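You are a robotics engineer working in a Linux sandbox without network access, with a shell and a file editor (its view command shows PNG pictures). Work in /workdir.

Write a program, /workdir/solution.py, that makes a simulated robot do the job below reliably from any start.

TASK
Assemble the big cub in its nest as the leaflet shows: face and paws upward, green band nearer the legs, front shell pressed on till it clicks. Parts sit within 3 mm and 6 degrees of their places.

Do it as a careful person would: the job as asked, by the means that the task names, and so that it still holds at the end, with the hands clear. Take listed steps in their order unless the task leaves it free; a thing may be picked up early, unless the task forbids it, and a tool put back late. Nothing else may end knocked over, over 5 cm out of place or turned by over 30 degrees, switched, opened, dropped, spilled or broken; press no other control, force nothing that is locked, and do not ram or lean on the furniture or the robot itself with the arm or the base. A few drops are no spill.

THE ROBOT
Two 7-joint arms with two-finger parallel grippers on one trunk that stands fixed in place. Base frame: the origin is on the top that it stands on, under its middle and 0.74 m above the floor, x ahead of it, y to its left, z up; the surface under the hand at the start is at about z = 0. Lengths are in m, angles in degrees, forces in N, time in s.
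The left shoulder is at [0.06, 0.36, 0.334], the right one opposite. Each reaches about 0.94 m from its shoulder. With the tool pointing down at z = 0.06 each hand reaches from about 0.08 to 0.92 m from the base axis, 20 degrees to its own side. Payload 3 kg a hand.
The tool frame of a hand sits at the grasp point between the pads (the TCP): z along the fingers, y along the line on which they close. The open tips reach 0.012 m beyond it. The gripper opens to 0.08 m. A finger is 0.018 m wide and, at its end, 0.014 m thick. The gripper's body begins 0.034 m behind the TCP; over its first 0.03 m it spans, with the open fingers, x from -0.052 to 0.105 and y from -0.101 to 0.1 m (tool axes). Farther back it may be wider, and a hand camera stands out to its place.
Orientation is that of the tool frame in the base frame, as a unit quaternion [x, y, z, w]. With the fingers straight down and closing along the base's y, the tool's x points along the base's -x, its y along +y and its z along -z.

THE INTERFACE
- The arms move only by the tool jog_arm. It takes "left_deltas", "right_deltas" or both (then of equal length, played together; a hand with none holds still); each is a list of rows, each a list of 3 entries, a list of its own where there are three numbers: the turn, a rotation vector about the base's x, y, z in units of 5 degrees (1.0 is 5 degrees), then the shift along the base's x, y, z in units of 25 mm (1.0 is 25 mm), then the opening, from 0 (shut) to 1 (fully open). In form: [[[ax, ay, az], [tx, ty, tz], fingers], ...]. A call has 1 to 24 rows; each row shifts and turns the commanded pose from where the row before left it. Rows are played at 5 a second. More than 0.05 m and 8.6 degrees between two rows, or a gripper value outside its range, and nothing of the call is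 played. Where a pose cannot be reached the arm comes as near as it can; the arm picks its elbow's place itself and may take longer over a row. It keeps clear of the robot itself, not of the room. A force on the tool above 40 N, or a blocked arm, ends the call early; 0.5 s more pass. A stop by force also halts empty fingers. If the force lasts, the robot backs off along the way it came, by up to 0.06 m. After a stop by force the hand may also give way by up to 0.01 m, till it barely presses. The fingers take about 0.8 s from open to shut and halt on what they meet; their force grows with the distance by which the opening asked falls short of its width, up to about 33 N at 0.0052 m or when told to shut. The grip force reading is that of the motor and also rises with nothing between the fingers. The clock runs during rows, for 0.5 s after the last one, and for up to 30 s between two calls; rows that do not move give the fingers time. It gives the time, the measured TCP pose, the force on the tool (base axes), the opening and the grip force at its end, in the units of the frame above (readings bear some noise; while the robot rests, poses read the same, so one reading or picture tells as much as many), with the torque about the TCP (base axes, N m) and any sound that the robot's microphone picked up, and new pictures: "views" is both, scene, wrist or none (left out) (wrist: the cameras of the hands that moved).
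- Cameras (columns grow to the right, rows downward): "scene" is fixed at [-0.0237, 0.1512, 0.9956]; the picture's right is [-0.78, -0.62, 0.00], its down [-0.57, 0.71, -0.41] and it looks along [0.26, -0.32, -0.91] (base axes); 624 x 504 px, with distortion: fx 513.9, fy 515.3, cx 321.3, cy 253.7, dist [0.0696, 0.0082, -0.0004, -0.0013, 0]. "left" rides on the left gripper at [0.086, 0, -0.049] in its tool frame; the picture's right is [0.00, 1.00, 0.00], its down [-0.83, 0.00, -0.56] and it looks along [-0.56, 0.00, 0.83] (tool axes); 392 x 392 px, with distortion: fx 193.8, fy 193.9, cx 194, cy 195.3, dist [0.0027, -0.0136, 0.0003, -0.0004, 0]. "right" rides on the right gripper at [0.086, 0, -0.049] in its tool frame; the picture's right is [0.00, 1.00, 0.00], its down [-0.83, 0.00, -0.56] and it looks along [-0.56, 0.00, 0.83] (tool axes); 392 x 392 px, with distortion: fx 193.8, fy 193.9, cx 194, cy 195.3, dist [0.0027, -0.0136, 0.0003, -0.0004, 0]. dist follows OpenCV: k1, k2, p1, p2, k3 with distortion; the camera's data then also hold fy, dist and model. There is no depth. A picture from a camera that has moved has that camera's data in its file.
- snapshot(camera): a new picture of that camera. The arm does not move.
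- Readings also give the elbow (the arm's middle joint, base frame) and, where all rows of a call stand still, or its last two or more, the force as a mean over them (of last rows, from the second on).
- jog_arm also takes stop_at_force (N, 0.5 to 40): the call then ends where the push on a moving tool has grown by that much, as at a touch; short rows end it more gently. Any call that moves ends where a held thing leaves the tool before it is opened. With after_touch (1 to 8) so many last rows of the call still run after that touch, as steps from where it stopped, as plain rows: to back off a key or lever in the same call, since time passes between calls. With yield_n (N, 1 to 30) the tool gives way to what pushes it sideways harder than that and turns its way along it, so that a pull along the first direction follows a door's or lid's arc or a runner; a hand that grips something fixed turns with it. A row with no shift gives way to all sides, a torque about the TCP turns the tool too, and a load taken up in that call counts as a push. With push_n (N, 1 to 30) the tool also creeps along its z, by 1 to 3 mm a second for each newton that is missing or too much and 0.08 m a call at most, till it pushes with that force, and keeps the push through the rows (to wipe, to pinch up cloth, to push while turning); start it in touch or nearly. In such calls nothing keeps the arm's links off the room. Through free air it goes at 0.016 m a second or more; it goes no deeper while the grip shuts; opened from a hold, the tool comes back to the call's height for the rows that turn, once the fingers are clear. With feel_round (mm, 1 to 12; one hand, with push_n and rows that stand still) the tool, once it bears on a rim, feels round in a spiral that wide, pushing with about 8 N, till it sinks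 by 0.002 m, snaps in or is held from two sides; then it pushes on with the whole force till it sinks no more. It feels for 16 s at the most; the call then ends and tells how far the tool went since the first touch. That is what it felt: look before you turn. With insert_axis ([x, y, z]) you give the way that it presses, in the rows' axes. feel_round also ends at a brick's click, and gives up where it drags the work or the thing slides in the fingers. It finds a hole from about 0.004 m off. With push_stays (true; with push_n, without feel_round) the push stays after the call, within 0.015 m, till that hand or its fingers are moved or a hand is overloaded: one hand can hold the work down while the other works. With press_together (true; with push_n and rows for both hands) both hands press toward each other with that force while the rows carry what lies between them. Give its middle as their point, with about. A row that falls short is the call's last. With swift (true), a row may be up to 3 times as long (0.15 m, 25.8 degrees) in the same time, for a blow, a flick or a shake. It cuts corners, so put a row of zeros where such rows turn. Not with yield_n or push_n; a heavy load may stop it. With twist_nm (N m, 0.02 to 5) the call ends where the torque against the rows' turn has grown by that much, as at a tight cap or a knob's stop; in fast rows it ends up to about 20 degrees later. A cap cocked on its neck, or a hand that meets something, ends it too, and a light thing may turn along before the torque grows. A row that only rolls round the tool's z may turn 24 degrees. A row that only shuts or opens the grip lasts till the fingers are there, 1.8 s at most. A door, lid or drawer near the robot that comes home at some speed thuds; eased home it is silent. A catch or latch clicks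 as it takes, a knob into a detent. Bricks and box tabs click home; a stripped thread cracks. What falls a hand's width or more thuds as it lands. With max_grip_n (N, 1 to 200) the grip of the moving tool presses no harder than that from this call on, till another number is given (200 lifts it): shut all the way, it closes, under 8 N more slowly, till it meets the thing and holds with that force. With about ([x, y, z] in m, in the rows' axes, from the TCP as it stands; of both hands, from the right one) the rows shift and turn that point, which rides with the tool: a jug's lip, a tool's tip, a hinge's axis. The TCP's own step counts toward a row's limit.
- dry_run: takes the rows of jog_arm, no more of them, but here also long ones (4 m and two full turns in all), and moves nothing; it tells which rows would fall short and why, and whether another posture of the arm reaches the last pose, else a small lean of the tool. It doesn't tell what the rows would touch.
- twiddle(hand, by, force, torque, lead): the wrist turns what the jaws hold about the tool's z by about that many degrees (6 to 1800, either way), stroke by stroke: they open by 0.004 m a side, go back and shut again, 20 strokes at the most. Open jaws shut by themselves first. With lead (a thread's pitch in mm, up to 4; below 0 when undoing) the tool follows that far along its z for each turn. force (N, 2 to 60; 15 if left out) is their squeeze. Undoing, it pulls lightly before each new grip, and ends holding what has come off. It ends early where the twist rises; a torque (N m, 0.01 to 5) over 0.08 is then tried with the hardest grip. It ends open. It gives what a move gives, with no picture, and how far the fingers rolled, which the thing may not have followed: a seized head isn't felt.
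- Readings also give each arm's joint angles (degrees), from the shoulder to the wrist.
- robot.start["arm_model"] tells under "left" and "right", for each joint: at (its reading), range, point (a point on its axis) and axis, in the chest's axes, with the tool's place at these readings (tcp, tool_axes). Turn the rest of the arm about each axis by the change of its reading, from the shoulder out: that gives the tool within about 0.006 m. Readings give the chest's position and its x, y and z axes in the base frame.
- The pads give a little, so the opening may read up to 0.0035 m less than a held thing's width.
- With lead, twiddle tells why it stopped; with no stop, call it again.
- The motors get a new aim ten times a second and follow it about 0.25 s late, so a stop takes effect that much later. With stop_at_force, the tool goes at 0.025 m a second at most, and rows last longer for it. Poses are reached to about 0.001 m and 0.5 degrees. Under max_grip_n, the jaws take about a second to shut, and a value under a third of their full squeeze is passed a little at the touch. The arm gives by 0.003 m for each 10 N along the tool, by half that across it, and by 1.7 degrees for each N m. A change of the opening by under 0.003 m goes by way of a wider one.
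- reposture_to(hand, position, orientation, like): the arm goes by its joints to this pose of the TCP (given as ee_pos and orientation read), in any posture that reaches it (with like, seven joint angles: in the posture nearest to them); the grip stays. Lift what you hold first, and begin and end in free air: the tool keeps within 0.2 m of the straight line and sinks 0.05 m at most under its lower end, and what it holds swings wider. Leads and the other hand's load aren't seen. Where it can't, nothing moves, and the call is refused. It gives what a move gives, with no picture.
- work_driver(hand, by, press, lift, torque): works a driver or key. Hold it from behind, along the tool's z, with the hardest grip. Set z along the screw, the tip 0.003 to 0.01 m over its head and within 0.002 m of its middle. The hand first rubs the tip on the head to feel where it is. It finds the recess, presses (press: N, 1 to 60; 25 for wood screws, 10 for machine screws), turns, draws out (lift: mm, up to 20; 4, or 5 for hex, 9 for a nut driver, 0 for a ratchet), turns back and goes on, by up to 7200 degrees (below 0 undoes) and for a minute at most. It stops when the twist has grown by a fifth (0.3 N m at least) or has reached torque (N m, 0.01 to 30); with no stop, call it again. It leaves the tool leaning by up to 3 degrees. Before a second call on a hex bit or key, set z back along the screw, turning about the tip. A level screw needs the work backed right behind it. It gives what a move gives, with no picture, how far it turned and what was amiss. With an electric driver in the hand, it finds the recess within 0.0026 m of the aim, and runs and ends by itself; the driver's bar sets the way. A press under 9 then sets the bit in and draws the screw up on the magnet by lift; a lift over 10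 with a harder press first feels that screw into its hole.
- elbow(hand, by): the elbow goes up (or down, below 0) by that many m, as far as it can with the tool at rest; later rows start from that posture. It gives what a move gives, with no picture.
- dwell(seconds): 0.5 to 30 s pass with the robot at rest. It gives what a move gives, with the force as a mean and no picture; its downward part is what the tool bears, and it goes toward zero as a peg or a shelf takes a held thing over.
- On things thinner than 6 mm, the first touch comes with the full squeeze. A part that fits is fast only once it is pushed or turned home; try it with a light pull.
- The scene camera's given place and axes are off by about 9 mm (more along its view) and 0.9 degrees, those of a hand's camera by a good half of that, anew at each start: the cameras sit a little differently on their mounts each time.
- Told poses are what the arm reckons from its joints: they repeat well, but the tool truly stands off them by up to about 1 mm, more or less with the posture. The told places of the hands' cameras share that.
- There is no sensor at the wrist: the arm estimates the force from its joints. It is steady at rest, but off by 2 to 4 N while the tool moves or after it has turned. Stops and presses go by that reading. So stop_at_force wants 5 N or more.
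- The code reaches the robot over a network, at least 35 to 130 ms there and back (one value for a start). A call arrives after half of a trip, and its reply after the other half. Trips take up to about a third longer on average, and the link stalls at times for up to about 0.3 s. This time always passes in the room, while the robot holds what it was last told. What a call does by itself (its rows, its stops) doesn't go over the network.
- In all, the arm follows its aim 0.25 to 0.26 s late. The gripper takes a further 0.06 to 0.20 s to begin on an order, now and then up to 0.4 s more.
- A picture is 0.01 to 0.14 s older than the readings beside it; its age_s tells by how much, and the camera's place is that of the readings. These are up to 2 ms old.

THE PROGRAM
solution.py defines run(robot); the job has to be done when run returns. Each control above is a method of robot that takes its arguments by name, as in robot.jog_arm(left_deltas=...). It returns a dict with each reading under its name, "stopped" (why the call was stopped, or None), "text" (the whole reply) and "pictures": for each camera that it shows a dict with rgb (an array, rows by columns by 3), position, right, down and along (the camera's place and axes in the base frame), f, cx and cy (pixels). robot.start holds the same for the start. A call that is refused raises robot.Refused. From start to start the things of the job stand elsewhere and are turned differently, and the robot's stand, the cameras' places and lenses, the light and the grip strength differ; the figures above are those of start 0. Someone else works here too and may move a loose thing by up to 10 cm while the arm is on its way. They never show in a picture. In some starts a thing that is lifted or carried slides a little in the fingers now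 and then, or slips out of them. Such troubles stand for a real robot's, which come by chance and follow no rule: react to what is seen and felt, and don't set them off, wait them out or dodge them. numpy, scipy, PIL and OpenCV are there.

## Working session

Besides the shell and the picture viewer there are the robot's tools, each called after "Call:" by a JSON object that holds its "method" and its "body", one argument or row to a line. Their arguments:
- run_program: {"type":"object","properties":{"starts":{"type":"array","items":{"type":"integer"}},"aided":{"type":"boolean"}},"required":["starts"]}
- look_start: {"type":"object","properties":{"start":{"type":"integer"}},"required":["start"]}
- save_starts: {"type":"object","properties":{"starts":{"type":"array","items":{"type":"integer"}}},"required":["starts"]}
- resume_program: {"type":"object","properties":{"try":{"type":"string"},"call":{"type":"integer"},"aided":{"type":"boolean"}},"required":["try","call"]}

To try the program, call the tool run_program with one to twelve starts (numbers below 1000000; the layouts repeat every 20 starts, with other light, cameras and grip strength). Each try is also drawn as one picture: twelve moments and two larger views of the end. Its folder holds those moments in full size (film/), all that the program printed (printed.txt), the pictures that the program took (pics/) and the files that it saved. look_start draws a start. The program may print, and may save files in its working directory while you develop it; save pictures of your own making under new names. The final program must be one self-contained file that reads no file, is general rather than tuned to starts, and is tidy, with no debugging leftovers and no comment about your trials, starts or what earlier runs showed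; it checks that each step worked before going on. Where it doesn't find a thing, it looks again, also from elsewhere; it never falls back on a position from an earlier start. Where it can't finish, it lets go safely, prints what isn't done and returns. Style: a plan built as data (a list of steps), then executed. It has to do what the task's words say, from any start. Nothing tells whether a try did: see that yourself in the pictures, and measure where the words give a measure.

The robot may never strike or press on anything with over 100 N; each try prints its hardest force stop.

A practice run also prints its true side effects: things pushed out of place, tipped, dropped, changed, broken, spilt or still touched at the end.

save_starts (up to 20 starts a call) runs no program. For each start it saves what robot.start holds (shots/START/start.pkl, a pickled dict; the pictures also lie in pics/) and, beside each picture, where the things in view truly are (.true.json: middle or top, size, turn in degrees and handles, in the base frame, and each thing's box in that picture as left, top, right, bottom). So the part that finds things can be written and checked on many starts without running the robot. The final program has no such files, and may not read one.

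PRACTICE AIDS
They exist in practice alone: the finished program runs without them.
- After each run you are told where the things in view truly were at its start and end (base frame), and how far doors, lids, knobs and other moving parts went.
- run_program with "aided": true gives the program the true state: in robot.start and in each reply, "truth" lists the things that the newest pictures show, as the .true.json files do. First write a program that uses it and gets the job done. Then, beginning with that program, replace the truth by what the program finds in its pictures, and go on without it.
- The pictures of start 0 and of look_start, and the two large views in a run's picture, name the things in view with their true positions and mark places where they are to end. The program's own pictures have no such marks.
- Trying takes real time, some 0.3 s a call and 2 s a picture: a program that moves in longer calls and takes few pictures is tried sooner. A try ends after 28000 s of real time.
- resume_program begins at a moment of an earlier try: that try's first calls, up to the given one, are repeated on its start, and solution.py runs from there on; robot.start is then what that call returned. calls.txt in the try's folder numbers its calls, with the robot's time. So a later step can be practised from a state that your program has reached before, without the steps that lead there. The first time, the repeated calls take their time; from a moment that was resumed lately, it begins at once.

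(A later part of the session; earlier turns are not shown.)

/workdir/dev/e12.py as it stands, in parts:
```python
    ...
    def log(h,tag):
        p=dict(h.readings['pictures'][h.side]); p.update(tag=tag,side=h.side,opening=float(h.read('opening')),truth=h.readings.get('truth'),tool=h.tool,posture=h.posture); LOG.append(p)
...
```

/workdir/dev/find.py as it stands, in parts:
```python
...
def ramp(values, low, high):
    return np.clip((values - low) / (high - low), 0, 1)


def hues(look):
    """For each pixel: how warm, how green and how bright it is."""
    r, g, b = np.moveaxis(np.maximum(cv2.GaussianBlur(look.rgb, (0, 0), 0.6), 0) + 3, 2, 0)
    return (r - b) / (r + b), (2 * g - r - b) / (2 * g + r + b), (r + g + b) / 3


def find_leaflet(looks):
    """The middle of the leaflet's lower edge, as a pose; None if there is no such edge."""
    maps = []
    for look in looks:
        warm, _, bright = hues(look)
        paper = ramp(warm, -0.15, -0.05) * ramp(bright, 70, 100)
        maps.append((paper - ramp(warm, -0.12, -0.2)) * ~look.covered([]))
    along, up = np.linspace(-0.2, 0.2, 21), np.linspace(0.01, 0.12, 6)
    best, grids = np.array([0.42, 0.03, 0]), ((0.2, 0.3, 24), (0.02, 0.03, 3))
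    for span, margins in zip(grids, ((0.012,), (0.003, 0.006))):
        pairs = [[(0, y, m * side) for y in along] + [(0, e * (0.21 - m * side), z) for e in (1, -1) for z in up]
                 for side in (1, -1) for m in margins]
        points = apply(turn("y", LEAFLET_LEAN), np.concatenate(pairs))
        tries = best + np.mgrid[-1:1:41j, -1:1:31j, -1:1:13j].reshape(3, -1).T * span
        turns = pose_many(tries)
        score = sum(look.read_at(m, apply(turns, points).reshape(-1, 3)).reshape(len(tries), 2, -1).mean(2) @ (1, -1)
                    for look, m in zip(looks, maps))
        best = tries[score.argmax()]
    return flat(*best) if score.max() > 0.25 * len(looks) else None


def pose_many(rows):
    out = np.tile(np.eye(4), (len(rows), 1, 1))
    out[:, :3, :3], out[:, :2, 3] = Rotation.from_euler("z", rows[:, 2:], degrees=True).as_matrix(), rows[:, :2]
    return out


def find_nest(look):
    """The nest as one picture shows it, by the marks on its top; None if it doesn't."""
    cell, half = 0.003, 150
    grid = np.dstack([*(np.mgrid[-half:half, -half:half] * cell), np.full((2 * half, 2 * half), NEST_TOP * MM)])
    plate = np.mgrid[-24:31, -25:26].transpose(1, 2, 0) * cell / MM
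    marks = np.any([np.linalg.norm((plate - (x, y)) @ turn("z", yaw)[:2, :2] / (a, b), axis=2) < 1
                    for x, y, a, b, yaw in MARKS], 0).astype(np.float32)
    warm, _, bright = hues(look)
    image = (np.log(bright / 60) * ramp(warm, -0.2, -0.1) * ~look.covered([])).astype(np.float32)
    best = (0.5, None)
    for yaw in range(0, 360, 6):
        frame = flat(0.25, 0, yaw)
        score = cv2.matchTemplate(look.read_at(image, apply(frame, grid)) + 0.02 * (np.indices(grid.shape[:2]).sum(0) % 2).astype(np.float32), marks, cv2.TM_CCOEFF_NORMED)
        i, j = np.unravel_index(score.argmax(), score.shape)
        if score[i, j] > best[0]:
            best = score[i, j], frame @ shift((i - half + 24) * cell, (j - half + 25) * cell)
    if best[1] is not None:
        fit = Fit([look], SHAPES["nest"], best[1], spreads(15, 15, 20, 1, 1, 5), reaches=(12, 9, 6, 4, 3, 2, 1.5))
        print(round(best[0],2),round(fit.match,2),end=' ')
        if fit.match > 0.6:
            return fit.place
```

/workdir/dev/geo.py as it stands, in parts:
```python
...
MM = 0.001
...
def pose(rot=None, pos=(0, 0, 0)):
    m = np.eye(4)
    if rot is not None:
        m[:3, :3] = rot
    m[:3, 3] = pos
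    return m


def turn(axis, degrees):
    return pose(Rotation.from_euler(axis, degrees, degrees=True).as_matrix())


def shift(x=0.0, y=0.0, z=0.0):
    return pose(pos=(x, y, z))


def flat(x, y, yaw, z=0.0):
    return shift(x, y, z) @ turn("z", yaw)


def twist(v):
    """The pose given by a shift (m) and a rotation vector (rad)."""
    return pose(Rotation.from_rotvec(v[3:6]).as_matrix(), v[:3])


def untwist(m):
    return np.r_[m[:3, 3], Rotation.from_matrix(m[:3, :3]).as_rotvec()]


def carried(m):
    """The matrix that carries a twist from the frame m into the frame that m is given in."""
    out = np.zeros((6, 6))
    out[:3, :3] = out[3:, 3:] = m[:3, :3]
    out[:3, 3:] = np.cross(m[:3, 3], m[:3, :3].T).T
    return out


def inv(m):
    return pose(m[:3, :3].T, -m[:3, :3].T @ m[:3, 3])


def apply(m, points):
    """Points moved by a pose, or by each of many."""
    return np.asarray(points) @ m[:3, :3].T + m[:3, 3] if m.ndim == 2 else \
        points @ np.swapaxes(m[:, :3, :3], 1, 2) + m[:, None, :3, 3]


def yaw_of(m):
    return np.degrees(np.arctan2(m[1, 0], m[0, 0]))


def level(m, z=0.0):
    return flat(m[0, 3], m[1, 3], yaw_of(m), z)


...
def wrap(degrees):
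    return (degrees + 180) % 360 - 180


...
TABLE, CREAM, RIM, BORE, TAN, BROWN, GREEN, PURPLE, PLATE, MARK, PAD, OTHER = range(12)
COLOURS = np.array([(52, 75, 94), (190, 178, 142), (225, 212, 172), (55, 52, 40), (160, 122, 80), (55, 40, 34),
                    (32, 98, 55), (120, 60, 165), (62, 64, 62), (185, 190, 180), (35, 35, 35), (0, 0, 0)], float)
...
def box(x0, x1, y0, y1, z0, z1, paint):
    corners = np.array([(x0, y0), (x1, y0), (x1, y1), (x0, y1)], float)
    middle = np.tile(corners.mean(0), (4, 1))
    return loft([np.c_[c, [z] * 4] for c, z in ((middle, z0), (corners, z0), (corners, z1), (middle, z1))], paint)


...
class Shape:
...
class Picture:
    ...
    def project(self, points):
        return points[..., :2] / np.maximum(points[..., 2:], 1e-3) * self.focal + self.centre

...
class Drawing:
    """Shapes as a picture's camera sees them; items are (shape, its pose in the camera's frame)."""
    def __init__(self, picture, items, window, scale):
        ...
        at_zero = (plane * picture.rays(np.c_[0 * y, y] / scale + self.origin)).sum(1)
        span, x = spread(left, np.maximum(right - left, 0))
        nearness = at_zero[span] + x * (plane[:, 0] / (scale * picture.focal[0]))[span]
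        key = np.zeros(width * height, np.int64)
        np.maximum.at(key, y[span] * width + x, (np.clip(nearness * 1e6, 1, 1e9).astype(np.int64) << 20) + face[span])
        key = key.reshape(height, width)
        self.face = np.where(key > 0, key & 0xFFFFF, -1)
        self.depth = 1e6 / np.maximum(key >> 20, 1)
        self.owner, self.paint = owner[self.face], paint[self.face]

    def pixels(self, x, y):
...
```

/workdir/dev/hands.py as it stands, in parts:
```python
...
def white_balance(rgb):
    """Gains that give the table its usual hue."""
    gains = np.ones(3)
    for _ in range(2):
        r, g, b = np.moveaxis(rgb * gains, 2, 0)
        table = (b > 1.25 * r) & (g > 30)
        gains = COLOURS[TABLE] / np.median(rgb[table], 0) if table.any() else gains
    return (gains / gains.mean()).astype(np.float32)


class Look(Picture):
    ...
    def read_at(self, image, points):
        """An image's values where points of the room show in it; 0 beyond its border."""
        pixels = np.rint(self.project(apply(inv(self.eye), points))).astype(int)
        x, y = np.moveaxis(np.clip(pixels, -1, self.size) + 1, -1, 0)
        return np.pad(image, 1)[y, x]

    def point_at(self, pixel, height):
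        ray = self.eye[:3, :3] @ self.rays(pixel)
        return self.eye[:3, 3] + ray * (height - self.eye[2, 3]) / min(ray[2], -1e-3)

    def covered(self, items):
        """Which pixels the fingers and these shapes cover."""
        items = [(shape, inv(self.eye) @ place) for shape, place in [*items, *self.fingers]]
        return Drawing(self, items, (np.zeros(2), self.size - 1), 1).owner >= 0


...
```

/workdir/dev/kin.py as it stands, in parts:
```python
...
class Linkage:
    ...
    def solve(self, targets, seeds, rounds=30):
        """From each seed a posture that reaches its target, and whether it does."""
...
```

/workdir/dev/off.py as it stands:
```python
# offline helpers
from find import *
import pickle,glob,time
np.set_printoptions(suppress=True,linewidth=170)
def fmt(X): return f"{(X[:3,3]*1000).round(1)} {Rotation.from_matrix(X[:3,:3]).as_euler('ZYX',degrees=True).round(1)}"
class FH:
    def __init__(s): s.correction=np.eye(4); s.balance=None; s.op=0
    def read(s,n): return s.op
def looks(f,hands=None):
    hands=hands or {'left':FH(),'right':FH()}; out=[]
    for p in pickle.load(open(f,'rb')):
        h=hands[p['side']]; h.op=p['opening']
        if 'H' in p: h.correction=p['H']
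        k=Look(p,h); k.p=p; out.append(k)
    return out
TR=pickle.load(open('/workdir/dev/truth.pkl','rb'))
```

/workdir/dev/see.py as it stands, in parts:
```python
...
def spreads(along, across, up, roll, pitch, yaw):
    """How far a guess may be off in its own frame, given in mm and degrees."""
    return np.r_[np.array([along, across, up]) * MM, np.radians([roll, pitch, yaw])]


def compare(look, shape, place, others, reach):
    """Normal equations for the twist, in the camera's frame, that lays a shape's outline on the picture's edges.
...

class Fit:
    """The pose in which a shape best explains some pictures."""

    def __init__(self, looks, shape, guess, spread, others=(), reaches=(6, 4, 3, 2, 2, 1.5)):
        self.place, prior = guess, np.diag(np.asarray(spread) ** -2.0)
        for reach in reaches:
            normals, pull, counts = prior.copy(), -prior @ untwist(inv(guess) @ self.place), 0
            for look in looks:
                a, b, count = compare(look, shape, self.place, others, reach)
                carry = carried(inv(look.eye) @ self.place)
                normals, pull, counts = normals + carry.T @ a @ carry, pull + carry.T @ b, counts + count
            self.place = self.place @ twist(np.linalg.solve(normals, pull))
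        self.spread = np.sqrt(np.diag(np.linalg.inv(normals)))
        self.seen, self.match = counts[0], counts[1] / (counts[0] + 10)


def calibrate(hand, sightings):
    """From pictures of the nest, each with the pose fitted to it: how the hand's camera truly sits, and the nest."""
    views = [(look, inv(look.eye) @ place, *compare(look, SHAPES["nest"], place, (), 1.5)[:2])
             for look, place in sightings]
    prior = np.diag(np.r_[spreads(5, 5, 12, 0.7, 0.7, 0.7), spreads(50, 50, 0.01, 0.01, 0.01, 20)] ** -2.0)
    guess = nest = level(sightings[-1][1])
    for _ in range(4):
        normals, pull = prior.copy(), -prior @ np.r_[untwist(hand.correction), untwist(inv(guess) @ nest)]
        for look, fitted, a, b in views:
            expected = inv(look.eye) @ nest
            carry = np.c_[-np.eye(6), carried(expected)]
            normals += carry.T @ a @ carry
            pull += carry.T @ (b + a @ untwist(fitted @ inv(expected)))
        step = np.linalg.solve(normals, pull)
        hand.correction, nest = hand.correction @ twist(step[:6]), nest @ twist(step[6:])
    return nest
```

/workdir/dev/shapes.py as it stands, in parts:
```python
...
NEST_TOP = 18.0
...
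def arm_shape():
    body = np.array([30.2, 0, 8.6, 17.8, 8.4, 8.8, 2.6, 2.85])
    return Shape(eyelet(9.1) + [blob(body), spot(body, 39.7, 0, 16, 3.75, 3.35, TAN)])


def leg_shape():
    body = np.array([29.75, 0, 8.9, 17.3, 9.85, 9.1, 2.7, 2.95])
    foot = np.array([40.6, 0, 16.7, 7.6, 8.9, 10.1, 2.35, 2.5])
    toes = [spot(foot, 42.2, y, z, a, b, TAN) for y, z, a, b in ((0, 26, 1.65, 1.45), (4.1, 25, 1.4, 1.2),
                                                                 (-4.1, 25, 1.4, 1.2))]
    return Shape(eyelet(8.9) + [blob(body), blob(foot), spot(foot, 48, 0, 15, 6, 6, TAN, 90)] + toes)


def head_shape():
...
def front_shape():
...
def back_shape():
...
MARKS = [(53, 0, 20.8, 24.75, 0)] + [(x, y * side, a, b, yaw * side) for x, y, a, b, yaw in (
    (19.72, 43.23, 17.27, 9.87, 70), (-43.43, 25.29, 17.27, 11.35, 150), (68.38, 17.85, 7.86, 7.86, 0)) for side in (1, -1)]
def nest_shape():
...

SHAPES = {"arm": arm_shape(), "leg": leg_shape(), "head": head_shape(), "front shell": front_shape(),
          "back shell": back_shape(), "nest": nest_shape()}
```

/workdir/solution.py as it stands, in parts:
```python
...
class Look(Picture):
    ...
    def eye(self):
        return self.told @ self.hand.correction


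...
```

```bash
cd /workdir/dev && python3 - <<'EOF'
s=open('find.py').read()
s=s[:s.index('def find_nest(')]
s+='''def find_nest(look):
    """The nest as one picture shows it, by the marks on its top; None if it doesn't."""
    cell, half = 0.003, 150
    grid = np.dstack([*(np.mgrid[-half:half, -half:half] * cell), np.full((2 * half, 2 * half), NEST_TOP * MM)])
    plate = np.mgrid[-24:31, -25:26].transpose(1, 2, 0) * cell / MM
    marks = np.any([np.linalg.norm((plate - (x, y)) @ turn("z", yaw)[:2, :2] / (a, b), axis=2) < 1
                    for x, y, a, b, yaw in MARKS], 0)
    pattern = np.where(marks, 1 / marks.sum(), -1 / (~marks).sum()).astype(np.float32)
    warm, _, bright = hues(look)
    light = (ramp(bright, 75, 125) * ramp(warm, -0.2, -0.1) * ~look.covered([])).astype(np.float32)
    tries = []
    for yaw in range(0, 360, 6):
        frame = flat(0.25, 0, yaw)
        score = cv2.matchTemplate(look.read_at(light, apply(frame, grid)), pattern, cv2.TM_CCORR)
        i, j = np.unravel_index(score.argmax(), score.shape)
        tries.append((score[i, j], frame @ shift((i - half + 24) * cell, (j - half + 25) * cell)))
    guess = max(tries, key=lambda t: t[0])[1]
    fit = Fit([look], SHAPES["nest"], guess, spreads(15, 15, 20, 1, 1, 5), reaches=(12, 9, 6, 4, 3, 2, 1.5))
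    return fit.place if fit.match > 0.75 else None


# What each colour shows: a part, green, purple and tan.
SIGNS = np.zeros((OTHER + 1, 4), np.float32)
SIGNS[[CREAM, RIM, TAN, BROWN, GREEN, PURPLE], 0] = SIGNS[GREEN, 1] = SIGNS[PURPLE, 2] = SIGNS[TAN, 3] = 1

# The ways a part may lie: upright first.
RESTS = {"back shell": [np.eye(4)], "front shell": [np.eye(4)], "head": [np.eye(4)], "leg": [np.eye(4)],
         "arm": [np.eye(4)]}
BULK = {"back shell": (0, 0, 0.012), "front shell": (0, 0, 0.008), "head": (0.033, 0, 0.0145),
        "leg": (0.031, 0, 0.01), "arm": (0.03, 0, 0.0087)}
GIRTH = {"back shell": (0.014, 0.04), "front shell": (0.014, 0.04), "head": (0.013, 0.04), "leg": (0, 0.017),
         "arm": (0, 0.017)}


class Part:
    """A loose part as it was seen."""

    def __init__(self, kind, place, doubt):
        self.kind, self.place, self.doubt = kind, place, doubt

    @property
    def bulk(self):
        return apply(self.place, BULK[self.kind])


class Finder:
    """Finds the loose parts in a picture; known are the shapes and poses of what else may show in it."""

    def __init__(self, look, known, ground):
        self.look, self.known, self.ground = look, known, ground
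        warm, green, bright = hues(look)
        cream = cv2.dilate(ramp(cv2.GaussianBlur(warm, (0, 0), 0.8), 0.03, 0.07) * ramp(bright, 40, 70), np.ones((3, 3)))
        colours = [ramp(green, 0.1, 0.2) * ramp(bright, 15, 30), ramp(-green, 0.08, 0.2) * ramp(bright, 25, 45)]
        part = np.maximum.reduce([cream * ramp(warm, -0.15, 0), *colours])
        self.signs = np.dstack([part, *colours, ramp(warm, 0.15, 0.24) * part]).astype(np.float32)
        self.open = ~look.covered([item for item in known if item[0] is not SHAPES["nest"]])
        self.bright = bright

    def parts(self):
        left, found = ((self.signs[..., 0] > 0.5) & self.open).astype(np.uint8), []
        left = cv2.morphologyEx(left, cv2.MORPH_CLOSE, np.ones((3, 3)))
        rays = self.look.rays(np.dstack(np.indices(left.shape)[::-1])) @ self.look.eye[:3, :3].T
        depth = (self.look.eye[2, 3] - 0.012) / np.maximum(-rays[..., 2], 1e-3)
        spots = self.look.eye[:3, 3] + rays * depth[..., None]
        left[(depth > 0.6) | (np.abs(spots[..., 0] - 0.25) > 0.4) | (np.abs(spots[..., 1]) > 0.55)] = 0
        for _ in range(14):
            girth = cv2.distanceTransform(left, cv2.DIST_L2, 5) * depth / self.look.focal[0]
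            y, x = np.unravel_index(girth.argmax(), girth.shape)
            if girth[y, x] < 0.0055:
                break
            part = self.identify((x, y), girth[y, x])
            cv2.circle(left, (int(x), int(y)), int((girth[y, x] + 0.004) * self.look.focal[0] / depth[y, x]), 0, -1)
            if part is not None:
                found.append(part)
                covered = self.look.covered([(SHAPES[part.kind], part.place)])
                self.open &= ~covered
                left[cv2.dilate(covered.astype(np.uint8), np.ones((5, 5))) > 0] = 0
        return found

    def identify(self, pixel, girth):
        look = self.look
        floor = self.ground(look.point_at(pixel, 0.03))
        spot = look.point_at(pixel, floor + 0.012)
        size = apply(inv(look.eye), spot)[2] / look.focal[0]
        slide = int(0.008 / size) + 1
        gains = np.pad((2 * self.signs - 1) * self.open[..., None] * np.float32((1, 1, 1, 0.7)), [(slide,) * 2] * 2 + [(0, 0)])
        tries = []
        for kind in RESTS:
            for rest in RESTS[kind] if GIRTH[kind][0] < girth < GIRTH[kind][1] else ():
                bulk = apply(rest, BULK[kind])
                places = [flat(*spot[:2], yaw, floor) @ shift(-bulk[0], -bulk[1]) @ rest for yaw in range(0, 360, 15)]
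                ranked = sorted((self.overlay(gains, slide, kind, place) for place in places), key=lambda t: -t[0])
                tries.append((kind, *ranked[0]))
                if kind == "back shell":
                    tries.append((kind, ranked[0][0], ranked[0][1] @ turn("z", 180)))
        if not tries:
            return None
        best = max(t[1] for t in tries)
        judged = [self.judge(kind, place, size) for kind, score, place in tries if score > 0.75 * best]
        self.judged=judged
        judged=[j for j in judged if j[1]>0.6]
        return max(judged,key=lambda j:j[0])[-1] if judged else None

    def draw(self, kind, place, margin, scale):
        shape, view = SHAPES[kind], inv(self.look.eye) @ place
        return Drawing(self.look, [(shape, view)], self.look.window(apply(view, shape.sketch), margin), scale)

    def overlay(self, gains, slide, kind, place):
        """How well a part fits the colours after the best small slide, and its pose there."""
        drawing = self.draw(kind, place, 2, 1)
        (x, y), (height, width) = drawing.origin.astype(int), drawing.paint.shape
        score = cv2.matchTemplate(gains[y:y + height + 2 * slide, x:x + width + 2 * slide], SIGNS[drawing.paint],
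                                  cv2.TM_CCORR)
        dy, dx = np.unravel_index(score.argmax(), score.shape)
        bulk = apply(place, BULK[kind])
        pixel = self.look.project(apply(inv(self.look.eye), bulk)) + (dx - slide, dy - slide)
        return score.max(), shift(*(self.look.point_at(pixel, bulk[2]) - bulk)) @ place

    def judge(self, kind, place, size):
        look = self.look
        reach = np.clip(0.004 / size, 2.5, 8)
        fit = Fit([look], SHAPES[kind], place, spreads(4, 4, 0.5, 1.5, 1.5, 10), self.known,
                  np.geomspace(reach, 1.5, 6))
        drawing = self.draw(kind, fit.place, 4, 2)
        (x, y), (height, width) = drawing.origin.astype(int), drawing.paint[::2, ::2].shape
        window = np.s_[y:y + height, x:x + width]
        shrink = lambda image: cv2.GaussianBlur(image.astype(np.float32), (0, 0), 1.4)[::2, ::2]
        signs, seen, open_ = shrink(SIGNS[drawing.paint]), self.signs[window], self.open[window]
        area = (signs[..., 0] * open_).sum()
        score = ((2 * seen - signs) * signs * open_[..., None]).sum((0, 1)) @ (1, 1, 1, 1)
        shade = shrink(COLOURS[drawing.paint].mean(2) * (1 + 0.5 * np.abs(drawing.normal @ look.eye[2, :3])))
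        inner = (signs[..., 0] > 0.97) & open_
        detail = [np.log(image + 1) for image in (shade, self.bright[window])]
        blur = lambda image: cv2.GaussianBlur((image * inner).astype(np.float32), (0, 0), max(0.003 / size, 1.5))
        a, b = [(image - blur(image) / (blur(inner) + 1e-6))[inner] for image in detail]
        likeness = a @ b / (np.linalg.norm(a) * np.linalg.norm(b) + 1e-6)
        shown = area / (SHAPES[kind].sketch.shape[0] * 0 + signs[..., 0].sum() + 1e-6)
        fill = score / ((signs ** 2 * open_[..., None]).sum() + 1e-6)
        return score * (1 + 0.25 * likeness), fill, fit.match, likeness, shown, Part(kind, fit.place, size / (shown ** 4 + 1e-6))
'''
open('find.py','w').write(s)
s=open('geo.py').read()
s=s.replace('''        self.owner, self.paint = owner[self.face], paint[self.face]
''','''        self.owner, self.paint, self.normals = owner[self.face], paint[self.face], normal

    @property
    def normal(self):
        return (self.normals / (np.linalg.norm(self.normals, axis=1, keepdims=True) + 1e-18))[self.face]
''')
open('geo.py','w').write(s)
s=open('shapes.py').read()
s=s.replace('''"back shell": back_shape(), "nest": nest_shape()}''','''"back shell": back_shape(), "nest": nest_shape(), "leaflet": Shape([box(0, 5, -220, 220, -10, 330, OTHER)])}''')
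open('shapes.py','w').write(s)
EOF
cat >> off.py <<'EOF'
OFFS={'arm':0.0212,'leg':0.0212,'head':0.025,'back shell':0,'front shell':0}
def true_parts(things):
    out=[]
    for t in things:
        kind=t['name'].replace('big cub ','')
        if kind in OFFS: out.append((kind,flat(*t['centre'][:2],t['yaw']+90)@shift(-OFFS[kind]),t))
    return out
def nearest(part,things):
    tp=true_parts(things); d=[np.linalg.norm(apply(m,BULK[k])[:2]-part.bulk[:2]) for k,m,_ in tp]; i=int(np.argmin(d))
    return tp[i][0],d[i],wrap(yaw_of(part.place)-yaw_of(tp[i][1]))
EOF
cat > t3.py <<'EOF'
from off import *
import sys
for f in sorted(glob.glob('../runs/01[45]_start*/log.pkl')):
    n=int(f.split('start')[1].split('/')[0]); ks=looks(f)
    L=find_leaflet(ks); known=[(SHAPES['leaflet'],L@turn('y',32))]
    for k in ks:
        t=time.time(); F=Finder(k,known,lambda p:0); 
        rec=[]; old=F.identify
        def ident(px,g):
            F.judged=[]; r=old(px,g); rec.append((r,F.judged,g)); return r
        F.identify=ident; ps=F.parts()
        print(n,round(time.time()-t,1),len(rec),end=': ')
        for p,j,g in rec:
            if p is None: continue
            kind,d,dy=nearest(p,k.p['truth']); me=[x for x in j if x[-1] is p][0]
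            bad=kind!=p.kind or d>0.025 or abs(dy)>20
            print(('!!' if bad else '')+p.kind[:4]+(f'[{kind[:4]} {d*1000:.0f} {dy:.0f} f{me[1]:.2f} m{me[2]:.2f} l{me[3]:.2f} s{me[4]:.2f}]' if bad else f'({me[1]:.2f},{me[2]:.1f})'),end=' ')
        print()
EOF
python3 t3.py
```

```text
0 1.0 3: !!back[back 3 172 f1.07 m0.72 l0.07 s1.00] fron(0.62,0.8) arm(1.26,0.8) 
0 1.2 5: head(1.02,0.9) leg(1.01,0.8) leg(1.04,0.8) arm(1.16,0.9) 
1 1.3 3: !!back[back 5 -167 f1.10 m0.70 l0.01 s1.00] fron(0.85,0.8) head(1.08,0.9) 
1 0.8 5: leg(1.04,0.8) leg(1.06,0.8) arm(0.86,0.9) arm(0.97,0.9) 
2 1.5 4: back(1.08,0.9) head(1.05,0.9) fron(0.79,0.8) 
2 1.4 6: leg(1.20,0.8) leg(1.13,0.8) arm(1.20,0.9) arm(1.17,0.9) 
3 1.1 3: back(1.04,0.9) fron(0.77,0.8) head(0.95,0.9) 
3 1.1 6: leg(1.09,0.8) leg(0.93,0.7) arm(1.10,0.9) arm(1.14,0.9) 
4 1.2 4: !!back[back 5 -177 f1.05 m0.89 l0.01 s1.00] fron(0.67,0.8) !!leg[head 11 143 f1.16 m0.30 l0.44 s0.73] leg(0.92,0.5) 
4 1.8 9: head(0.90,0.9) arm(1.21,0.9) leg(1.18,0.8) leg(1.20,0.8) arm(1.01,0.9) 
5 1.5 4: !!back[back 2 -176 f1.09 m0.69 l0.06 s1.00] head(1.02,0.9) fron(0.75,0.9) arm(0.99,0.8) 
5 1.6 8: leg(1.19,0.8) leg(1.14,0.8) arm(1.07,0.9) arm(1.05,0.9) 
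6 1.1 4: !!back[back 7 176 f1.07 m0.76 l0.13 s1.00] head(0.99,0.9) fron(0.74,0.9) arm(1.09,0.9) 
6 0.5 3: leg(1.06,0.8) leg(0.79,0.8) arm(1.06,0.9) 
7 1.1 4: !!back[back 6 167 f1.09 m0.62 l0.07 s1.00] fron(0.80,0.9) head(0.97,0.9) !!arm[leg 3 168 f1.05 m0.32 l0.73 s0.37] 
7 1.2 8: leg(1.15,0.8) leg(1.25,0.8) arm(1.23,0.9) 
8 1.0 3: !!back[back 6 -172 f1.09 m0.67 l0.30 s1.00] fron(0.72,0.8) !!leg[head 16 178 f0.94 m0.45 l0.63 s0.47] 
8 1.3 6: !!leg[head 10 52 f0.89 m0.42 l0.03 s0.75] leg(1.06,0.9) !!arm[leg 9 10 f0.64 m0.29 l0.66 s1.00] arm(1.05,0.9) arm(0.66,0.8) !!leg[back 8 54 f1.13 m0.19 l-0.12 s0.63] 
9 1.4 4: !!back[back 5 174 f1.06 m0.72 l0.19 s1.00] head(1.03,0.9) fron(0.72,0.8) arm(1.25,0.7) 
9 1.5 9: leg(1.19,0.9) leg(1.11,0.8) arm(1.07,0.8) arm(0.91,0.9) 
10 1.6 7: !!back[back 4 -180 f1.07 m0.57 l0.27 s1.00] head(0.94,0.8) leg(0.88,0.6) leg(0.75,0.8) arm(1.00,0.9) arm(0.90,0.7) !!leg[fron 13 67 f0.99 m0.41 l0.67 s0.62] 
10 3.6 14: back(1.09,0.8) fron(0.84,0.9) head(0.98,0.9) leg(0.89,0.7) arm(1.20,0.9) !!arm[leg 7 171 f1.02 m0.62 l0.74 s0.55] arm(0.83,0.9) 
11 1.7 7: !!back[back 0 178 f1.06 m0.63 l0.24 s1.00] fron(0.84,0.9) head(1.01,0.9) leg(1.05,0.8) leg(0.96,0.6) arm(0.84,0.9) arm(0.83,0.8) 
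11 1.9 8: back(1.03,0.8) !!fron[head 9 -45 f0.86 m0.46 l0.44 s1.00] fron(0.78,0.8) leg(1.12,0.8) arm(1.17,0.8) 
12 1.6 6: !!back[back 3 -180 f1.04 m0.69 l0.17 s1.00] fron(0.73,0.9) head(0.88,0.9) leg(0.95,0.8) arm(0.86,0.7) leg(0.96,0.8) 
12 3.5 14: !!back[arm 363 33 f0.88 m0.16 l-0.01 s1.00] back(1.08,0.9) fron(0.91,0.9) leg(1.26,0.8) arm(1.21,0.8) arm(1.10,0.8) leg(1.07,0.6) 
13 2.1 7: !!back[back 3 -179 f1.03 m0.72 l0.01 s1.00] head(0.97,0.9) fron(0.81,0.9) arm(0.76,0.8) leg(0.98,0.7) arm(1.01,0.8) !!arm[leg 5 2 f0.62 m0.67 l0.17 s1.00] 
13 2.3 11: back(0.97,0.9) head(0.86,0.9) leg(0.78,0.8) !!arm[leg 0 -1 f0.63 m0.68 l-0.32 s1.00] !!leg[fron 3 -18 f0.72 m0.12 l-0.04 s1.00] 
15 1.9 7: back(1.08,0.5) head(0.91,0.7) leg(1.06,0.7) arm(0.77,0.8) !!leg[fron 6 167 f0.69 m0.20 l-0.04 s1.00] 
15 2.6 9: back(1.07,0.8) fron(0.85,0.8) head(0.98,0.9) leg(1.16,0.8) arm(1.10,0.8) leg(1.16,0.8) arm(1.26,0.9) 
16 2.2 7: back(1.08,0.9) head(1.04,0.9) fron(0.78,0.9) leg(1.13,0.7) arm(1.10,0.7) arm(0.96,0.9) leg(1.04,0.7) 
16 4.5 14: back(1.06,0.9) fron(0.90,0.9) head(1.00,0.9) leg(1.05,0.8) leg(0.96,0.8) arm(1.09,0.9) arm(1.14,0.9) 
17 1.9 7: !!back[back 9 -178 f1.04 m0.73 l0.19 s1.00] head(0.98,0.9) fron(0.77,0.8) leg(0.87,0.7) leg(0.71,0.7) arm(0.69,0.9) 
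17 3.2 14: back(1.08,0.8) head(0.93,0.9) fron(0.82,0.9) leg(0.95,0.8) arm(1.12,0.9) arm(1.09,0.9) !!arm[leg 7 -12 f0.72 m0.31 l0.29 s1.00] 
18 2.4 8: !!back[back 6 -175 f1.08 m0.70 l0.05 s1.00] head(1.04,0.9) fron(0.73,0.8) arm(0.92,0.7) arm(1.09,0.8) 
18 3.8 14: back(1.06,0.9) fron(0.86,0.9) head(1.04,0.9) leg(1.02,0.9) arm(1.17,0.8) arm(0.71,0.8) 
```

```bash
cd /workdir/dev && cat > t4.py <<'EOF'
from off import *
ims=[]
for f,i in (('014_start0',0),('015_start13',1),('015_start15',0)):
    ks=looks(f'../runs/{f}/log.pkl'); k=ks[i]
    F=Finder(k,[],lambda p:0); w,g,b=hues(k)
    ims.append(np.hstack([np.clip(k.rgb,0,255)[...,::-1],cv2.applyColorMap(np.clip(128+w*800,0,255).astype(np.uint8),cv2.COLORMAP_JET),F.signs[...,[0,1,3]]*255*(0.5+0.5*F.open[...,None])]))
ks=looks('../runs/011_start6/log.pkl'); ks[0].hand.balance=looks('../runs/014_start6/log.pkl')[0].hand.balance
k=[k for k in ks if k.p['tag']=='arm placed'][0]; F=Finder(k,[],lambda p:0); w,g,b=hues(k)
ims.append(np.hstack([np.clip(k.rgb,0,255)[...,::-1],cv2.applyColorMap(np.clip(128+w*800,0,255).astype(np.uint8),cv2.COLORMAP_JET),F.signs[...,[0,1,3]]*255*(0.5+0.5*F.open[...,None])]))
cv2.imwrite('../v.png',np.vstack(ims).astype(np.uint8))
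EOF
python3 t4.py
```

```text
(no output)
```

View /workdir/v.png

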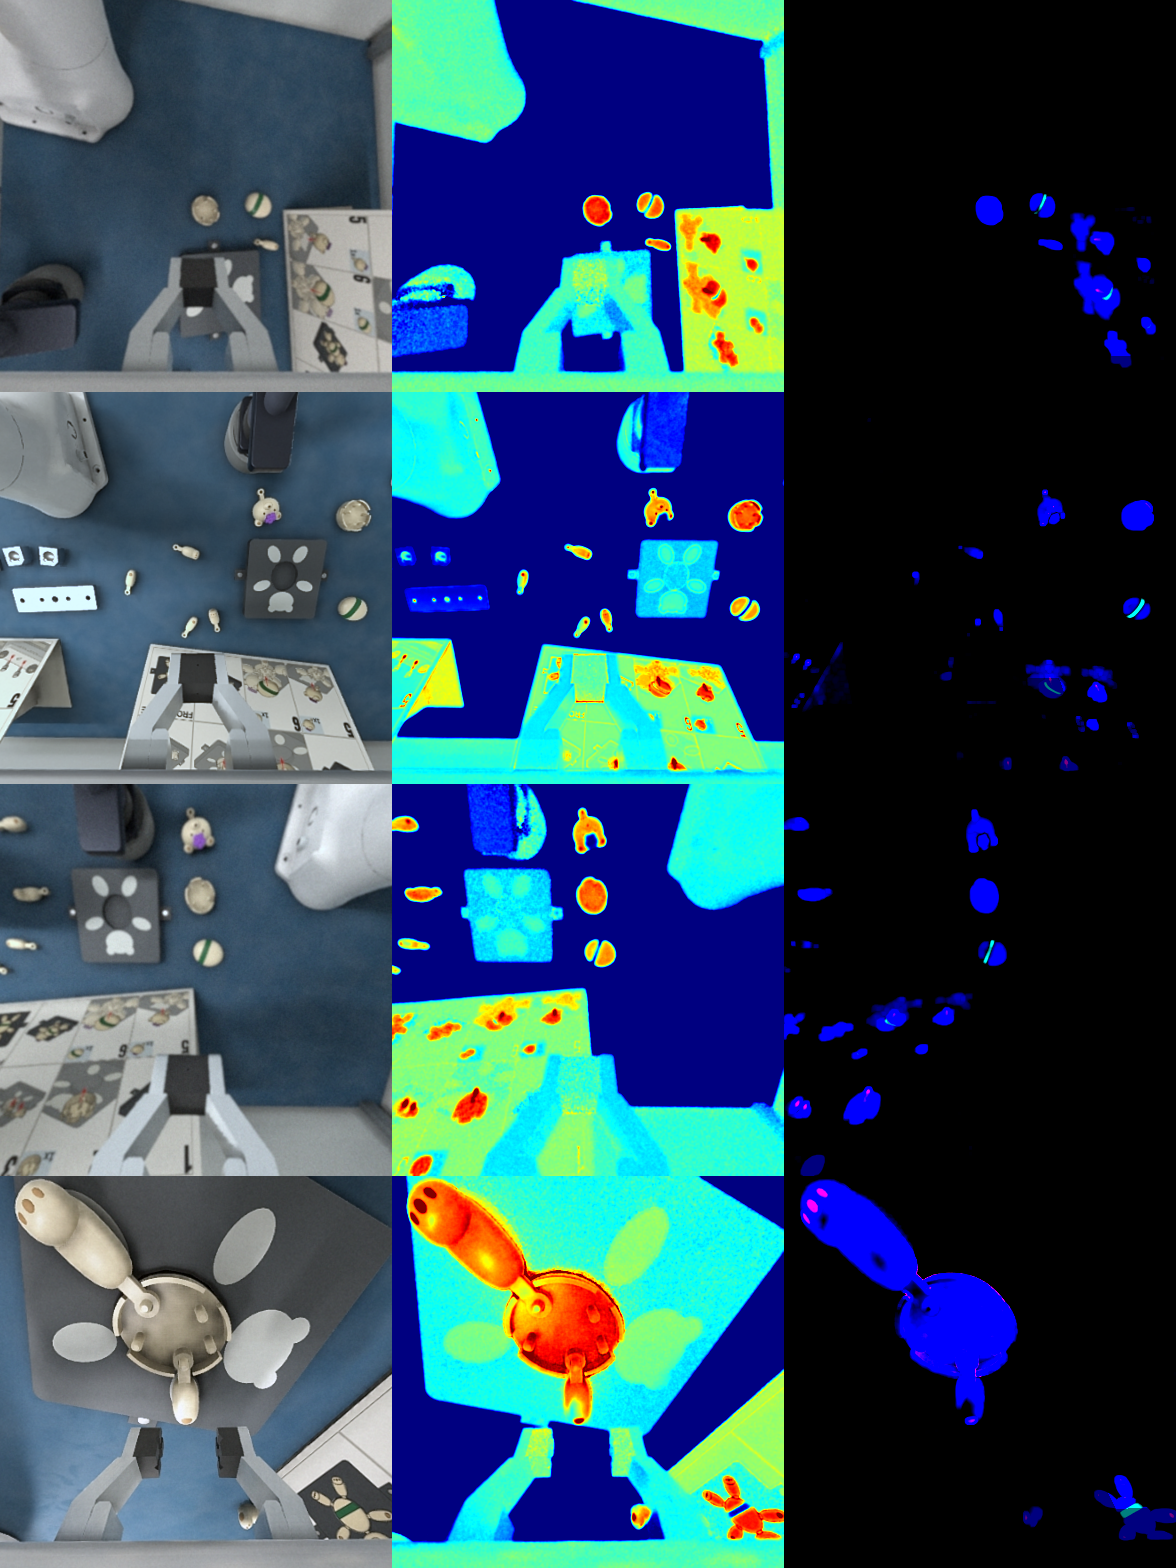

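```bash
cd /workdir/dev && python3 - <<'EOF'
s=open('geo.py').read()
s=s.replace('COLOURS = np.array([(52, 75, 94),','COLOURS = np.array([(54, 75, 92),')
open('geo.py','w').write(s)
s=open('hands.py').read()
s=s.replace('return (gains / gains.mean()).astype(np.float32)','return gains.astype(np.float32)').replace('its usual hue','its usual colour')
s=s.replace('''    def covered(self, items):
        """Which pixels the fingers and these shapes cover."""
        items = [(shape, inv(self.eye) @ place) for shape, place in [*items, *self.fingers]]
        return Drawing(self, items, (np.zeros(2), self.size - 1), 1).owner >= 0
''','''    def paints(self, items=()):
        """The colour that each pixel has if only the fingers and these shapes are on the table."""
        items = [(shape, inv(self.eye) @ place) for shape, place in [*items, *self.fingers]]
        return Drawing(self, items, (np.zeros(2), self.size - 1), 1).paint
''')
open('hands.py','w').write(s)
s=open('find.py').read()
s=s.replace('~look.covered([])','(look.paints() == TABLE)')
old=s[s.index('        cream = cv2.dilate('):s.index('    def parts(')]
new='''        paints = look.paints(known)
        cream = ramp(cv2.GaussianBlur(warm, (0, 0), 0.8), 0.055, 0.085) * ramp(bright, 40, 70)
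        glare = widen(cream, 10) * ramp(bright, 100, 130) * (1 - widen(paints == MARK, 3))
        colours = [ramp(green, 0.1, 0.2) * ramp(bright, 15, 30), ramp(-green, 0.06, 0.16) * ramp(bright, 25, 45)]
        part = np.maximum.reduce([np.maximum(widen(cream, 1), glare) * ramp(warm, -0.13, 0.02), *colours])
        part = cv2.morphologyEx(part, cv2.MORPH_CLOSE, np.ones((4, 4)))
        self.signs = np.dstack([part, *colours, ramp(warm, 0.16, 0.25) * part]).astype(np.float32)
        self.open = np.isin(paints, (TABLE, PLATE, MARK))
        self.bright = bright

'''
s=s.replace(old,new)
s=s.replace('''def hues(look):''','''def widen(image, pixels):
    return cv2.dilate(image.astype(np.float32), np.ones((2 * pixels + 1,) * 2))


def hues(look):''')
s=s.replace('''                covered = self.look.covered([(SHAPES[part.kind], part.place)])
                self.open &= ~covered
                left[cv2.dilate(covered.astype(np.uint8), np.ones((5, 5))) > 0] = 0
''','''                covered = self.look.paints([(SHAPES[part.kind], part.place)]) != TABLE
                self.open &= ~covered
                left[widen(covered, 2) > 0] = 0
''')
s=s.replace("        left = cv2.morphologyEx(left, cv2.MORPH_CLOSE, np.ones((3, 3)))\n","")
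s=s.replace("score * (1 + 0.25 * likeness)","score * (0.5 + fit.match)").replace("if j[1]>0.6]","if j[1]>0.7 and j[2]>0.5]")
open('find.py','w').write(s)
s=open('t3.py').read()
s=s.replace("    for k in ks:\n","    N=[x for x in map(find_nest,ks) if x is not None]; known+=[(SHAPES['nest'],level(x)) for x in N[:1]]\n    for k in ks:\n")
s=s.replace("f'({me[1]:.2f},{me[2]:.1f})'","''")
open('t3.py','w').write(s)
EOF
python3 t3.py
```

```text
0 1.0 3: back fron arm 
0 3.4 12: head leg leg arm 
1 1.3 3: back fron head 
1 4.1 14: leg leg arm arm 
2 3.5 12: back fron head !!arm[arm 213 61 f0.81 m0.55 l0.06 s1.00] !!leg[arm 209 65 f0.78 m0.52 l0.04 s0.83] 
2 3.5 12: leg leg arm arm 
3 1.8 6: back fron head 
3 4.2 14: leg leg arm arm 
4 1.3 4: back fron 
4 4.3 13: head leg arm leg arm 
5 1.4 4: back head fron arm 
5 3.4 14: leg leg arm arm 
6 1.4 4: back head fron arm 
6 4.3 14: leg leg arm 
7 1.4 4: back fron head 
7 3.6 14: leg leg arm 
8 1.1 3: back fron !!leg[head 14 -54 f0.84 m0.62 l0.33 s0.50] 
8 2.8 10: leg leg arm arm 
9 2.0 7: back fron head arm 
9 4.5 14: leg arm leg arm 
10 2.1 7: !!back[back 5 152 f1.08 m0.64 l-0.00 s1.00] head leg arm leg arm 
10 4.1 13: back fron head leg arm arm leg 
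11 2.2 7: back fron head leg leg arm arm 
11 2.9 14: back fron leg arm arm 
12 1.7 8: back fron head leg arm leg 
12 3.1 14: back fron leg arm arm 
13 2.0 7: back head fron arm leg leg arm 
13 3.3 14: back head fron leg arm leg arm 
15 2.6 7: !!back[back 2 29 f1.05 m0.63 l0.18 s1.00] head fron leg arm arm 
15 3.7 11: back head fron arm leg leg arm 
16 2.5 7: back head fron leg arm leg arm 
16 3.4 13: back fron head leg leg arm arm 
17 2.5 8: back head fron leg leg arm 
17 3.6 14: back fron head leg leg arm arm !!leg[fron 205 -23 f1.16 m0.51 l0.54 s0.70] 
18 3.1 8: back head fron leg leg arm arm 
18 2.8 14: back fron head leg leg arm arm 
```

```bash
cd /workdir/dev && python3 - <<'EOF'
s=open('geo.py').read()
s=s.replace('''        self.owner, self.paint, self.normals = owner[self.face], paint[self.face], normal

    @property
    def normal(self):
        return (self.normals / (np.linalg.norm(self.normals, axis=1, keepdims=True) + 1e-18))[self.face]
''','''        self.owner, self.paint = owner[self.face], paint[self.face]
''')
open('geo.py','w').write(s)
s=open('see.py').read()
old=s[s.index('class Fit:'):s.index('def calibrate')]
new='''class Fit:
    """The pose in which a shape best explains a picture. The spread is taken about a frame of the shape."""

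    def __init__(self, look, shape, guess, spread, others=(), reach=3.0, about=np.eye(4)):
        scaled = carried(inv(about)) / np.asarray(spread)[:, None]
        self.place, prior = guess, scaled.T @ scaled
        for reach in np.geomspace(reach, 1.5, int(2.5 + 2.5 * np.log(reach))):
            normals, pull, counts = compare(look, shape, self.place, others, reach)
            carry = carried(inv(look.eye) @ self.place)
            pull = carry.T @ pull - prior @ untwist(inv(guess) @ self.place)
            self.place = self.place @ twist(np.linalg.solve(prior + carry.T @ normals @ carry, pull))
        self.seen, self.match = counts[0], counts[1] / (counts[0] + 10)


'''
s=s.replace(old,new)
open('see.py','w').write(s)

s=open('find.py').read()
s=s.replace('Fit([look], SHAPES["nest"], guess, spreads(15, 15, 20, 1, 1, 5), reaches=(12, 9, 6, 4, 3, 2, 1.5))','Fit(look, SHAPES["nest"], guess, spreads(15, 15, 20, 1, 1, 5), reach=12)')
old=s[s.index('        turns = pose_many(tries)'):s.index('def find_nest')]
new='''        seen = apply(np.array([turn("z", yaw) for yaw in tries[:13, 2]]), points) + (tries[::13] * (1, 1, 0))[:, None, None]
        score = sum(look.read_at(m, seen.reshape(-1, 3)).reshape(len(tries), 2, -1).mean(2) @ (1, -1)
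                    for look, m in zip(looks, maps))
        best = tries[score.argmax()]
    return flat(*best) if score.max() > 0.25 * len(looks) else None


'''
s=s.replace(old,new)
s=s[:s.index('# What each colour shows')]
s+='''# What each colour shows: a part, green, purple and tan.
SIGNS = np.zeros((OTHER + 1, 4), np.float32)
SIGNS[[CREAM, RIM, TAN, BROWN, GREEN, PURPLE], 0] = SIGNS[GREEN, 1] = SIGNS[PURPLE, 2] = SIGNS[TAN, 3] = 1


class Part:
    """A part where it was last seen; its doubt is the size of a pixel there."""

    def __init__(self, kind, place, doubt=0.0):
        self.kind, self.place, self.doubt = kind, place, doubt

    @property
    def bulk(self):
        return apply(self.place, self.kind.bulk)

    @property
    def item(self):
        return self.kind.shape, self.place


class Finder:
    """Finds the loose parts in a picture. Known are the shapes and poses of what else may show in it."""

    def __init__(self, look, known, floor_at):
        self.look, self.known, self.floor_at = look, known, floor_at
        warm, green, bright = hues(look)
        paints = look.paints(known)
        cream = ramp(cv2.GaussianBlur(warm, (0, 0), 0.8), 0.055, 0.085) * ramp(bright, 40, 70)
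        glare = widen(cream, 10) * ramp(bright, 100, 130) * (1 - widen(paints == MARK, 3))
        colours = [ramp(green, 0.1, 0.2) * ramp(bright, 15, 30), ramp(-green, 0.06, 0.16) * ramp(bright, 25, 45)]
        part = np.maximum.reduce([np.maximum(widen(cream, 1), glare) * ramp(warm, -0.13, 0.02), *colours])
        part = cv2.morphologyEx(part, cv2.MORPH_CLOSE, np.ones((3, 3)), iterations=2)
        self.signs = np.dstack([part, *colours, ramp(warm, 0.16, 0.25) * part]).astype(np.float32)
        self.open = np.isin(paints, (TABLE, PLATE, MARK))
        self.bare = ((warm < -0.17) & (green < 0.1) & (paints == TABLE)) | (np.isin(paints, (PLATE, MARK)) & (part < 0.2))

    def parts(self):
        look, found = self.look, []
        left = ((self.signs[..., 0] > 0.5) & self.open).astype(np.uint8)
        rays = look.rays(np.dstack(np.indices(left.shape)[::-1])) @ look.eye[:3, :3].T
        depth = (look.eye[2, 3] - 0.012) / np.maximum(-rays[..., 2], 1e-3)
        spots, size = look.eye[:3, 3] + rays * depth[..., None], depth / look.focal[0]
        left[(np.linalg.norm(rays, axis=2) > -2.5 * rays[..., 2]) | (np.abs(spots[..., 1]) > 0.55)] = 0
        for _ in range(60):
            girth = cv2.distanceTransform(left, cv2.DIST_L2, 5) * size
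            y, x = (int(k) for k in np.unravel_index(girth.argmax(), girth.shape))
            if girth[y, x] < 0.0055:
                break
            around = cv2.circle(0 * left, (x, y), int((girth[y, x] + 0.012) / size[y, x]), 1, 2) > 0
            part = self.identify((x, y), girth[y, x]) if self.bare[around].mean() > 0.3 else None
            cv2.circle(left, (x, y), int((girth[y, x] + 0.004) / size[y, x]), 0, -1)
            if part is not None:
                found.append(part)
                covered = look.paints([part.item]) != TABLE
                self.open &= ~covered
                left[widen(covered, 2) > 0] = 0
        return found

    def identify(self, pixel, girth):
        """The part, and its pose, that best explains the patch round a pixel; None if none does."""
        look = self.look
        floor = self.floor_at(look.point_at(pixel, 0.03))
        spot = look.point_at(pixel, floor + 0.012)
        size = apply(inv(look.eye), spot)[2] / look.focal[0]
        slide = int(0.008 / size) + 1
        gains = np.pad((2 * self.signs - 1) * self.open[..., None], [(slide, slide)] * 2 + [(0, 0)])
        tries = []
        for kind in KINDS.values():
            for rest in kind.rests if kind.girth[0] < girth < kind.girth[1] else ():
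                rest = shift(*-apply(rest, kind.bulk)[:2]) @ rest
                turned = [self.overlay(gains, slide, Part(kind, flat(*spot[:2], yaw, floor) @ rest, size))
                          for yaw in range(0, 360, 15)]
                best = max(range(24), key=lambda k: turned[k][0])
                tries += [turned[k % 24] for k in ((best, best + 12) if kind is BACK else (best,))]
        scores = [(self.refine(part), part) for score, part in tries if score > 0.75 * max(t[0] for t in tries)]
        score, part = max(scores, key=lambda t: t[0], default=(0, None))
        return part if score > 0 else None

    def signs_of(self, part, scale):
        shape, view = part.kind.shape, inv(self.look.eye) @ part.place
        drawing = Drawing(self.look, [(shape, view)], self.look.window(apply(view, shape.sketch), 4), scale)
        return drawing.origin.astype(int), SIGNS[drawing.paint]

    def overlay(self, gains, slide, part):
        """Slides a part to where it fits the colours best, and tells how well it does."""
        (x, y), signs = self.signs_of(part, 1)
        score = cv2.matchTemplate(gains[y:y + signs.shape[0] + 2 * slide, x:x + signs.shape[1] + 2 * slide], signs,
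                                  cv2.TM_CCORR)
        dy, dx = np.unravel_index(score.argmax(), score.shape)
        pixel = self.look.project(apply(inv(self.look.eye), part.bulk)) + (dx - slide, dy - slide)
        part.place = shift(*self.look.point_at(pixel, part.bulk[2]) - part.bulk) @ part.place
        return score.max(), part

    def refine(self, part):
        """Lays a part's outline on the edges, and tells how much it then explains; 0 if it doesn't fit."""
        about = pose(part.place[:3, :3].T, part.kind.bulk)
        fit = Fit(self.look, part.kind.shape, part.place, spreads(4, 4, 0.5, 2, 2, 10), self.known,
                  np.clip(0.004 / part.doubt, 2.5, 8), about)
        part.place = fit.place
        (x, y), signs = self.signs_of(part, 2)
        signs = cv2.GaussianBlur(signs, (0, 0), 1.4)[::2, ::2]
        window = np.s_[y:y + signs.shape[0], x:x + signs.shape[1]]
        shown = signs * self.open[window][..., None]
        score = ((2 * self.signs[window] - signs) * shown).sum()
        whole = shown[..., 0].sum() / (signs[..., 0].sum() + 1e-6)
        part.doubt /= (whole * fit.match) ** 2 + 1e-6
        good = score > 0.7 * (signs * shown).sum() and fit.match > 0.55 and whole > 0.7
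        return score * (0.5 + fit.match) * good
'''
open('find.py','w').write(s)

s=open('shapes.py').read()
s=s[:s.index('SHAPES = {')]
s+='''NEST = nest_shape()
LEAFLET = Shape([box(0, 5, -220, 220, -10, 330, OTHER)])


class Kind:
    """A kind of part, with lengths given in mm.

    bulk is its middle, girth the range of its half width in a picture, and holds are the ways to grip it:
    the point between the pads, the turn of the line on which they close, the width there, and a cost."""

    def __init__(self, name, shape, bulk, girth, holds):
        self.name, self.shape, self.bulk, self.girth = name, shape, np.array(bulk) * MM, np.array(girth) * MM
        self.holds = [(flat(x * MM, 0, yaw, z * MM), width * MM, cost) for x, z, yaw, width, cost in holds]
        self.rests = [np.eye(4)]


BACK = Kind("back shell", back_shape(), (0, 0, 12), (14, 40), [(-2, 23.5, 0, 49.8, 0), (0, 23.5, 90, 57.7, 60)])
FRONT = Kind("front shell", front_shape(), (0, 0, 8), (14, 40), [(-3, 13.5, 0, 49.7, 0), (0, 13.5, 90, 57.7, 60)])
HEAD = Kind("head", head_shape(), (33, 0, 14.5), (13, 40), [(33, 19, 0, 47.2, 0)])
LEG = Kind("leg", leg_shape(), (31, 0, 10), (0, 17), [(30, 14.5, 0, 19.7, 0), (36, 14.5, 0, 19.7, 40)])
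ARM = Kind("arm", arm_shape(), (30, 0, 8.7), (0, 17), [(30, 14.5, 0, 16.8, 0), (35, 14.5, 0, 16.8, 40)])
KINDS = {kind.name: kind for kind in (BACK, FRONT, HEAD, LEG, ARM)}
'''
open('shapes.py','w').write(s)
for f in ('see.py','find.py'):
    s=open(f).read().replace('SHAPES["nest"]','NEST'); open(f,'w').write(s)
s=open('off.py').read()
s=s.replace("apply(m,BULK[k])","apply(m,KINDS[k].bulk)"); open('off.py','w').write(s)
EOF
cat > t3.py <<'EOF'
from off import *
import sys
for f in sorted(glob.glob('../runs/01[45]_start*/log.pkl')):
    n=int(f.split('start')[1].split('/')[0]); ks=looks(f)
    L=find_leaflet(ks); known=[(LEAFLET,L@turn('y',32))]
    N=[x for x in map(find_nest,ks) if x is not None]; known+=[(NEST,level(x)) for x in N[:1]]
    print(n,len(N),end=': ')
    for k in ks:
        t=time.time(); ps=Finder(k,known,lambda p:0).parts()
        for p in ps:
            kind,d,dy=nearest(p,k.p['truth'])
            bad=kind!=p.kind.name or d>0.025 or abs(dy)>10
            print(('!!' if bad else '')+p.kind.name[:4]+(f'[{kind[:4]} {d*1000:.0f} {dy:.0f} {p.doubt*1000:.1f}]' if bad else ''),end=' ')
        print(round(time.time()-t,1),end=' | ')
    print()
EOF
python3 t3.py
```

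```text
0 1: back fron arm 1.1 | head leg leg arm 1.8 | 
1 0: back fron head 1.2 | leg leg arm arm 0.8 | 
2 1: back fron head 2.4 | leg leg arm arm 1.4 | 
3 1: back fron head 1.0 | leg leg arm arm 1.9 | 
4 0: back fron 1.4 | arm leg leg arm 1.6 | 
5 0: back head fron 1.4 | leg leg arm arm 0.8 | 
6 0: back head fron arm 1.3 | leg leg arm 0.6 | 
7 1: back fron head 1.2 | leg leg !!leg[arm 4 -0 3.2] 1.4 | 
8 1: back fron 0.9 | leg leg arm arm 1.1 | 
9 1: back fron head arm 1.3 | leg leg arm arm 0.8 | 
10 2: !!back[back 4 153 5.7] head leg arm leg arm 2.3 | back fron head leg arm arm leg 2.7 | 
11 2: back fron head leg leg arm arm 2.1 | back head fron leg arm arm 2.2 | 
12 2: back fron head leg arm leg 2.2 | back fron leg arm arm 2.9 | 
13 2: back head fron arm leg leg arm 2.2 | back head fron leg arm leg arm 2.0 | 
15 1: !!back[back 2 -153 5.0] head !!back[fron 2 -177 3.0] leg arm 2.7 | back head fron arm leg leg arm 3.7 | 
16 2: back head fron leg arm leg arm 2.2 | back fron head leg leg arm arm 2.6 | 
17 2: back head fron leg leg arm 2.8 | back fron head leg leg arm arm 2.2 | 
18 2: back head fron leg leg arm arm 2.2 | back fron head leg leg arm arm 2.9 | 
```

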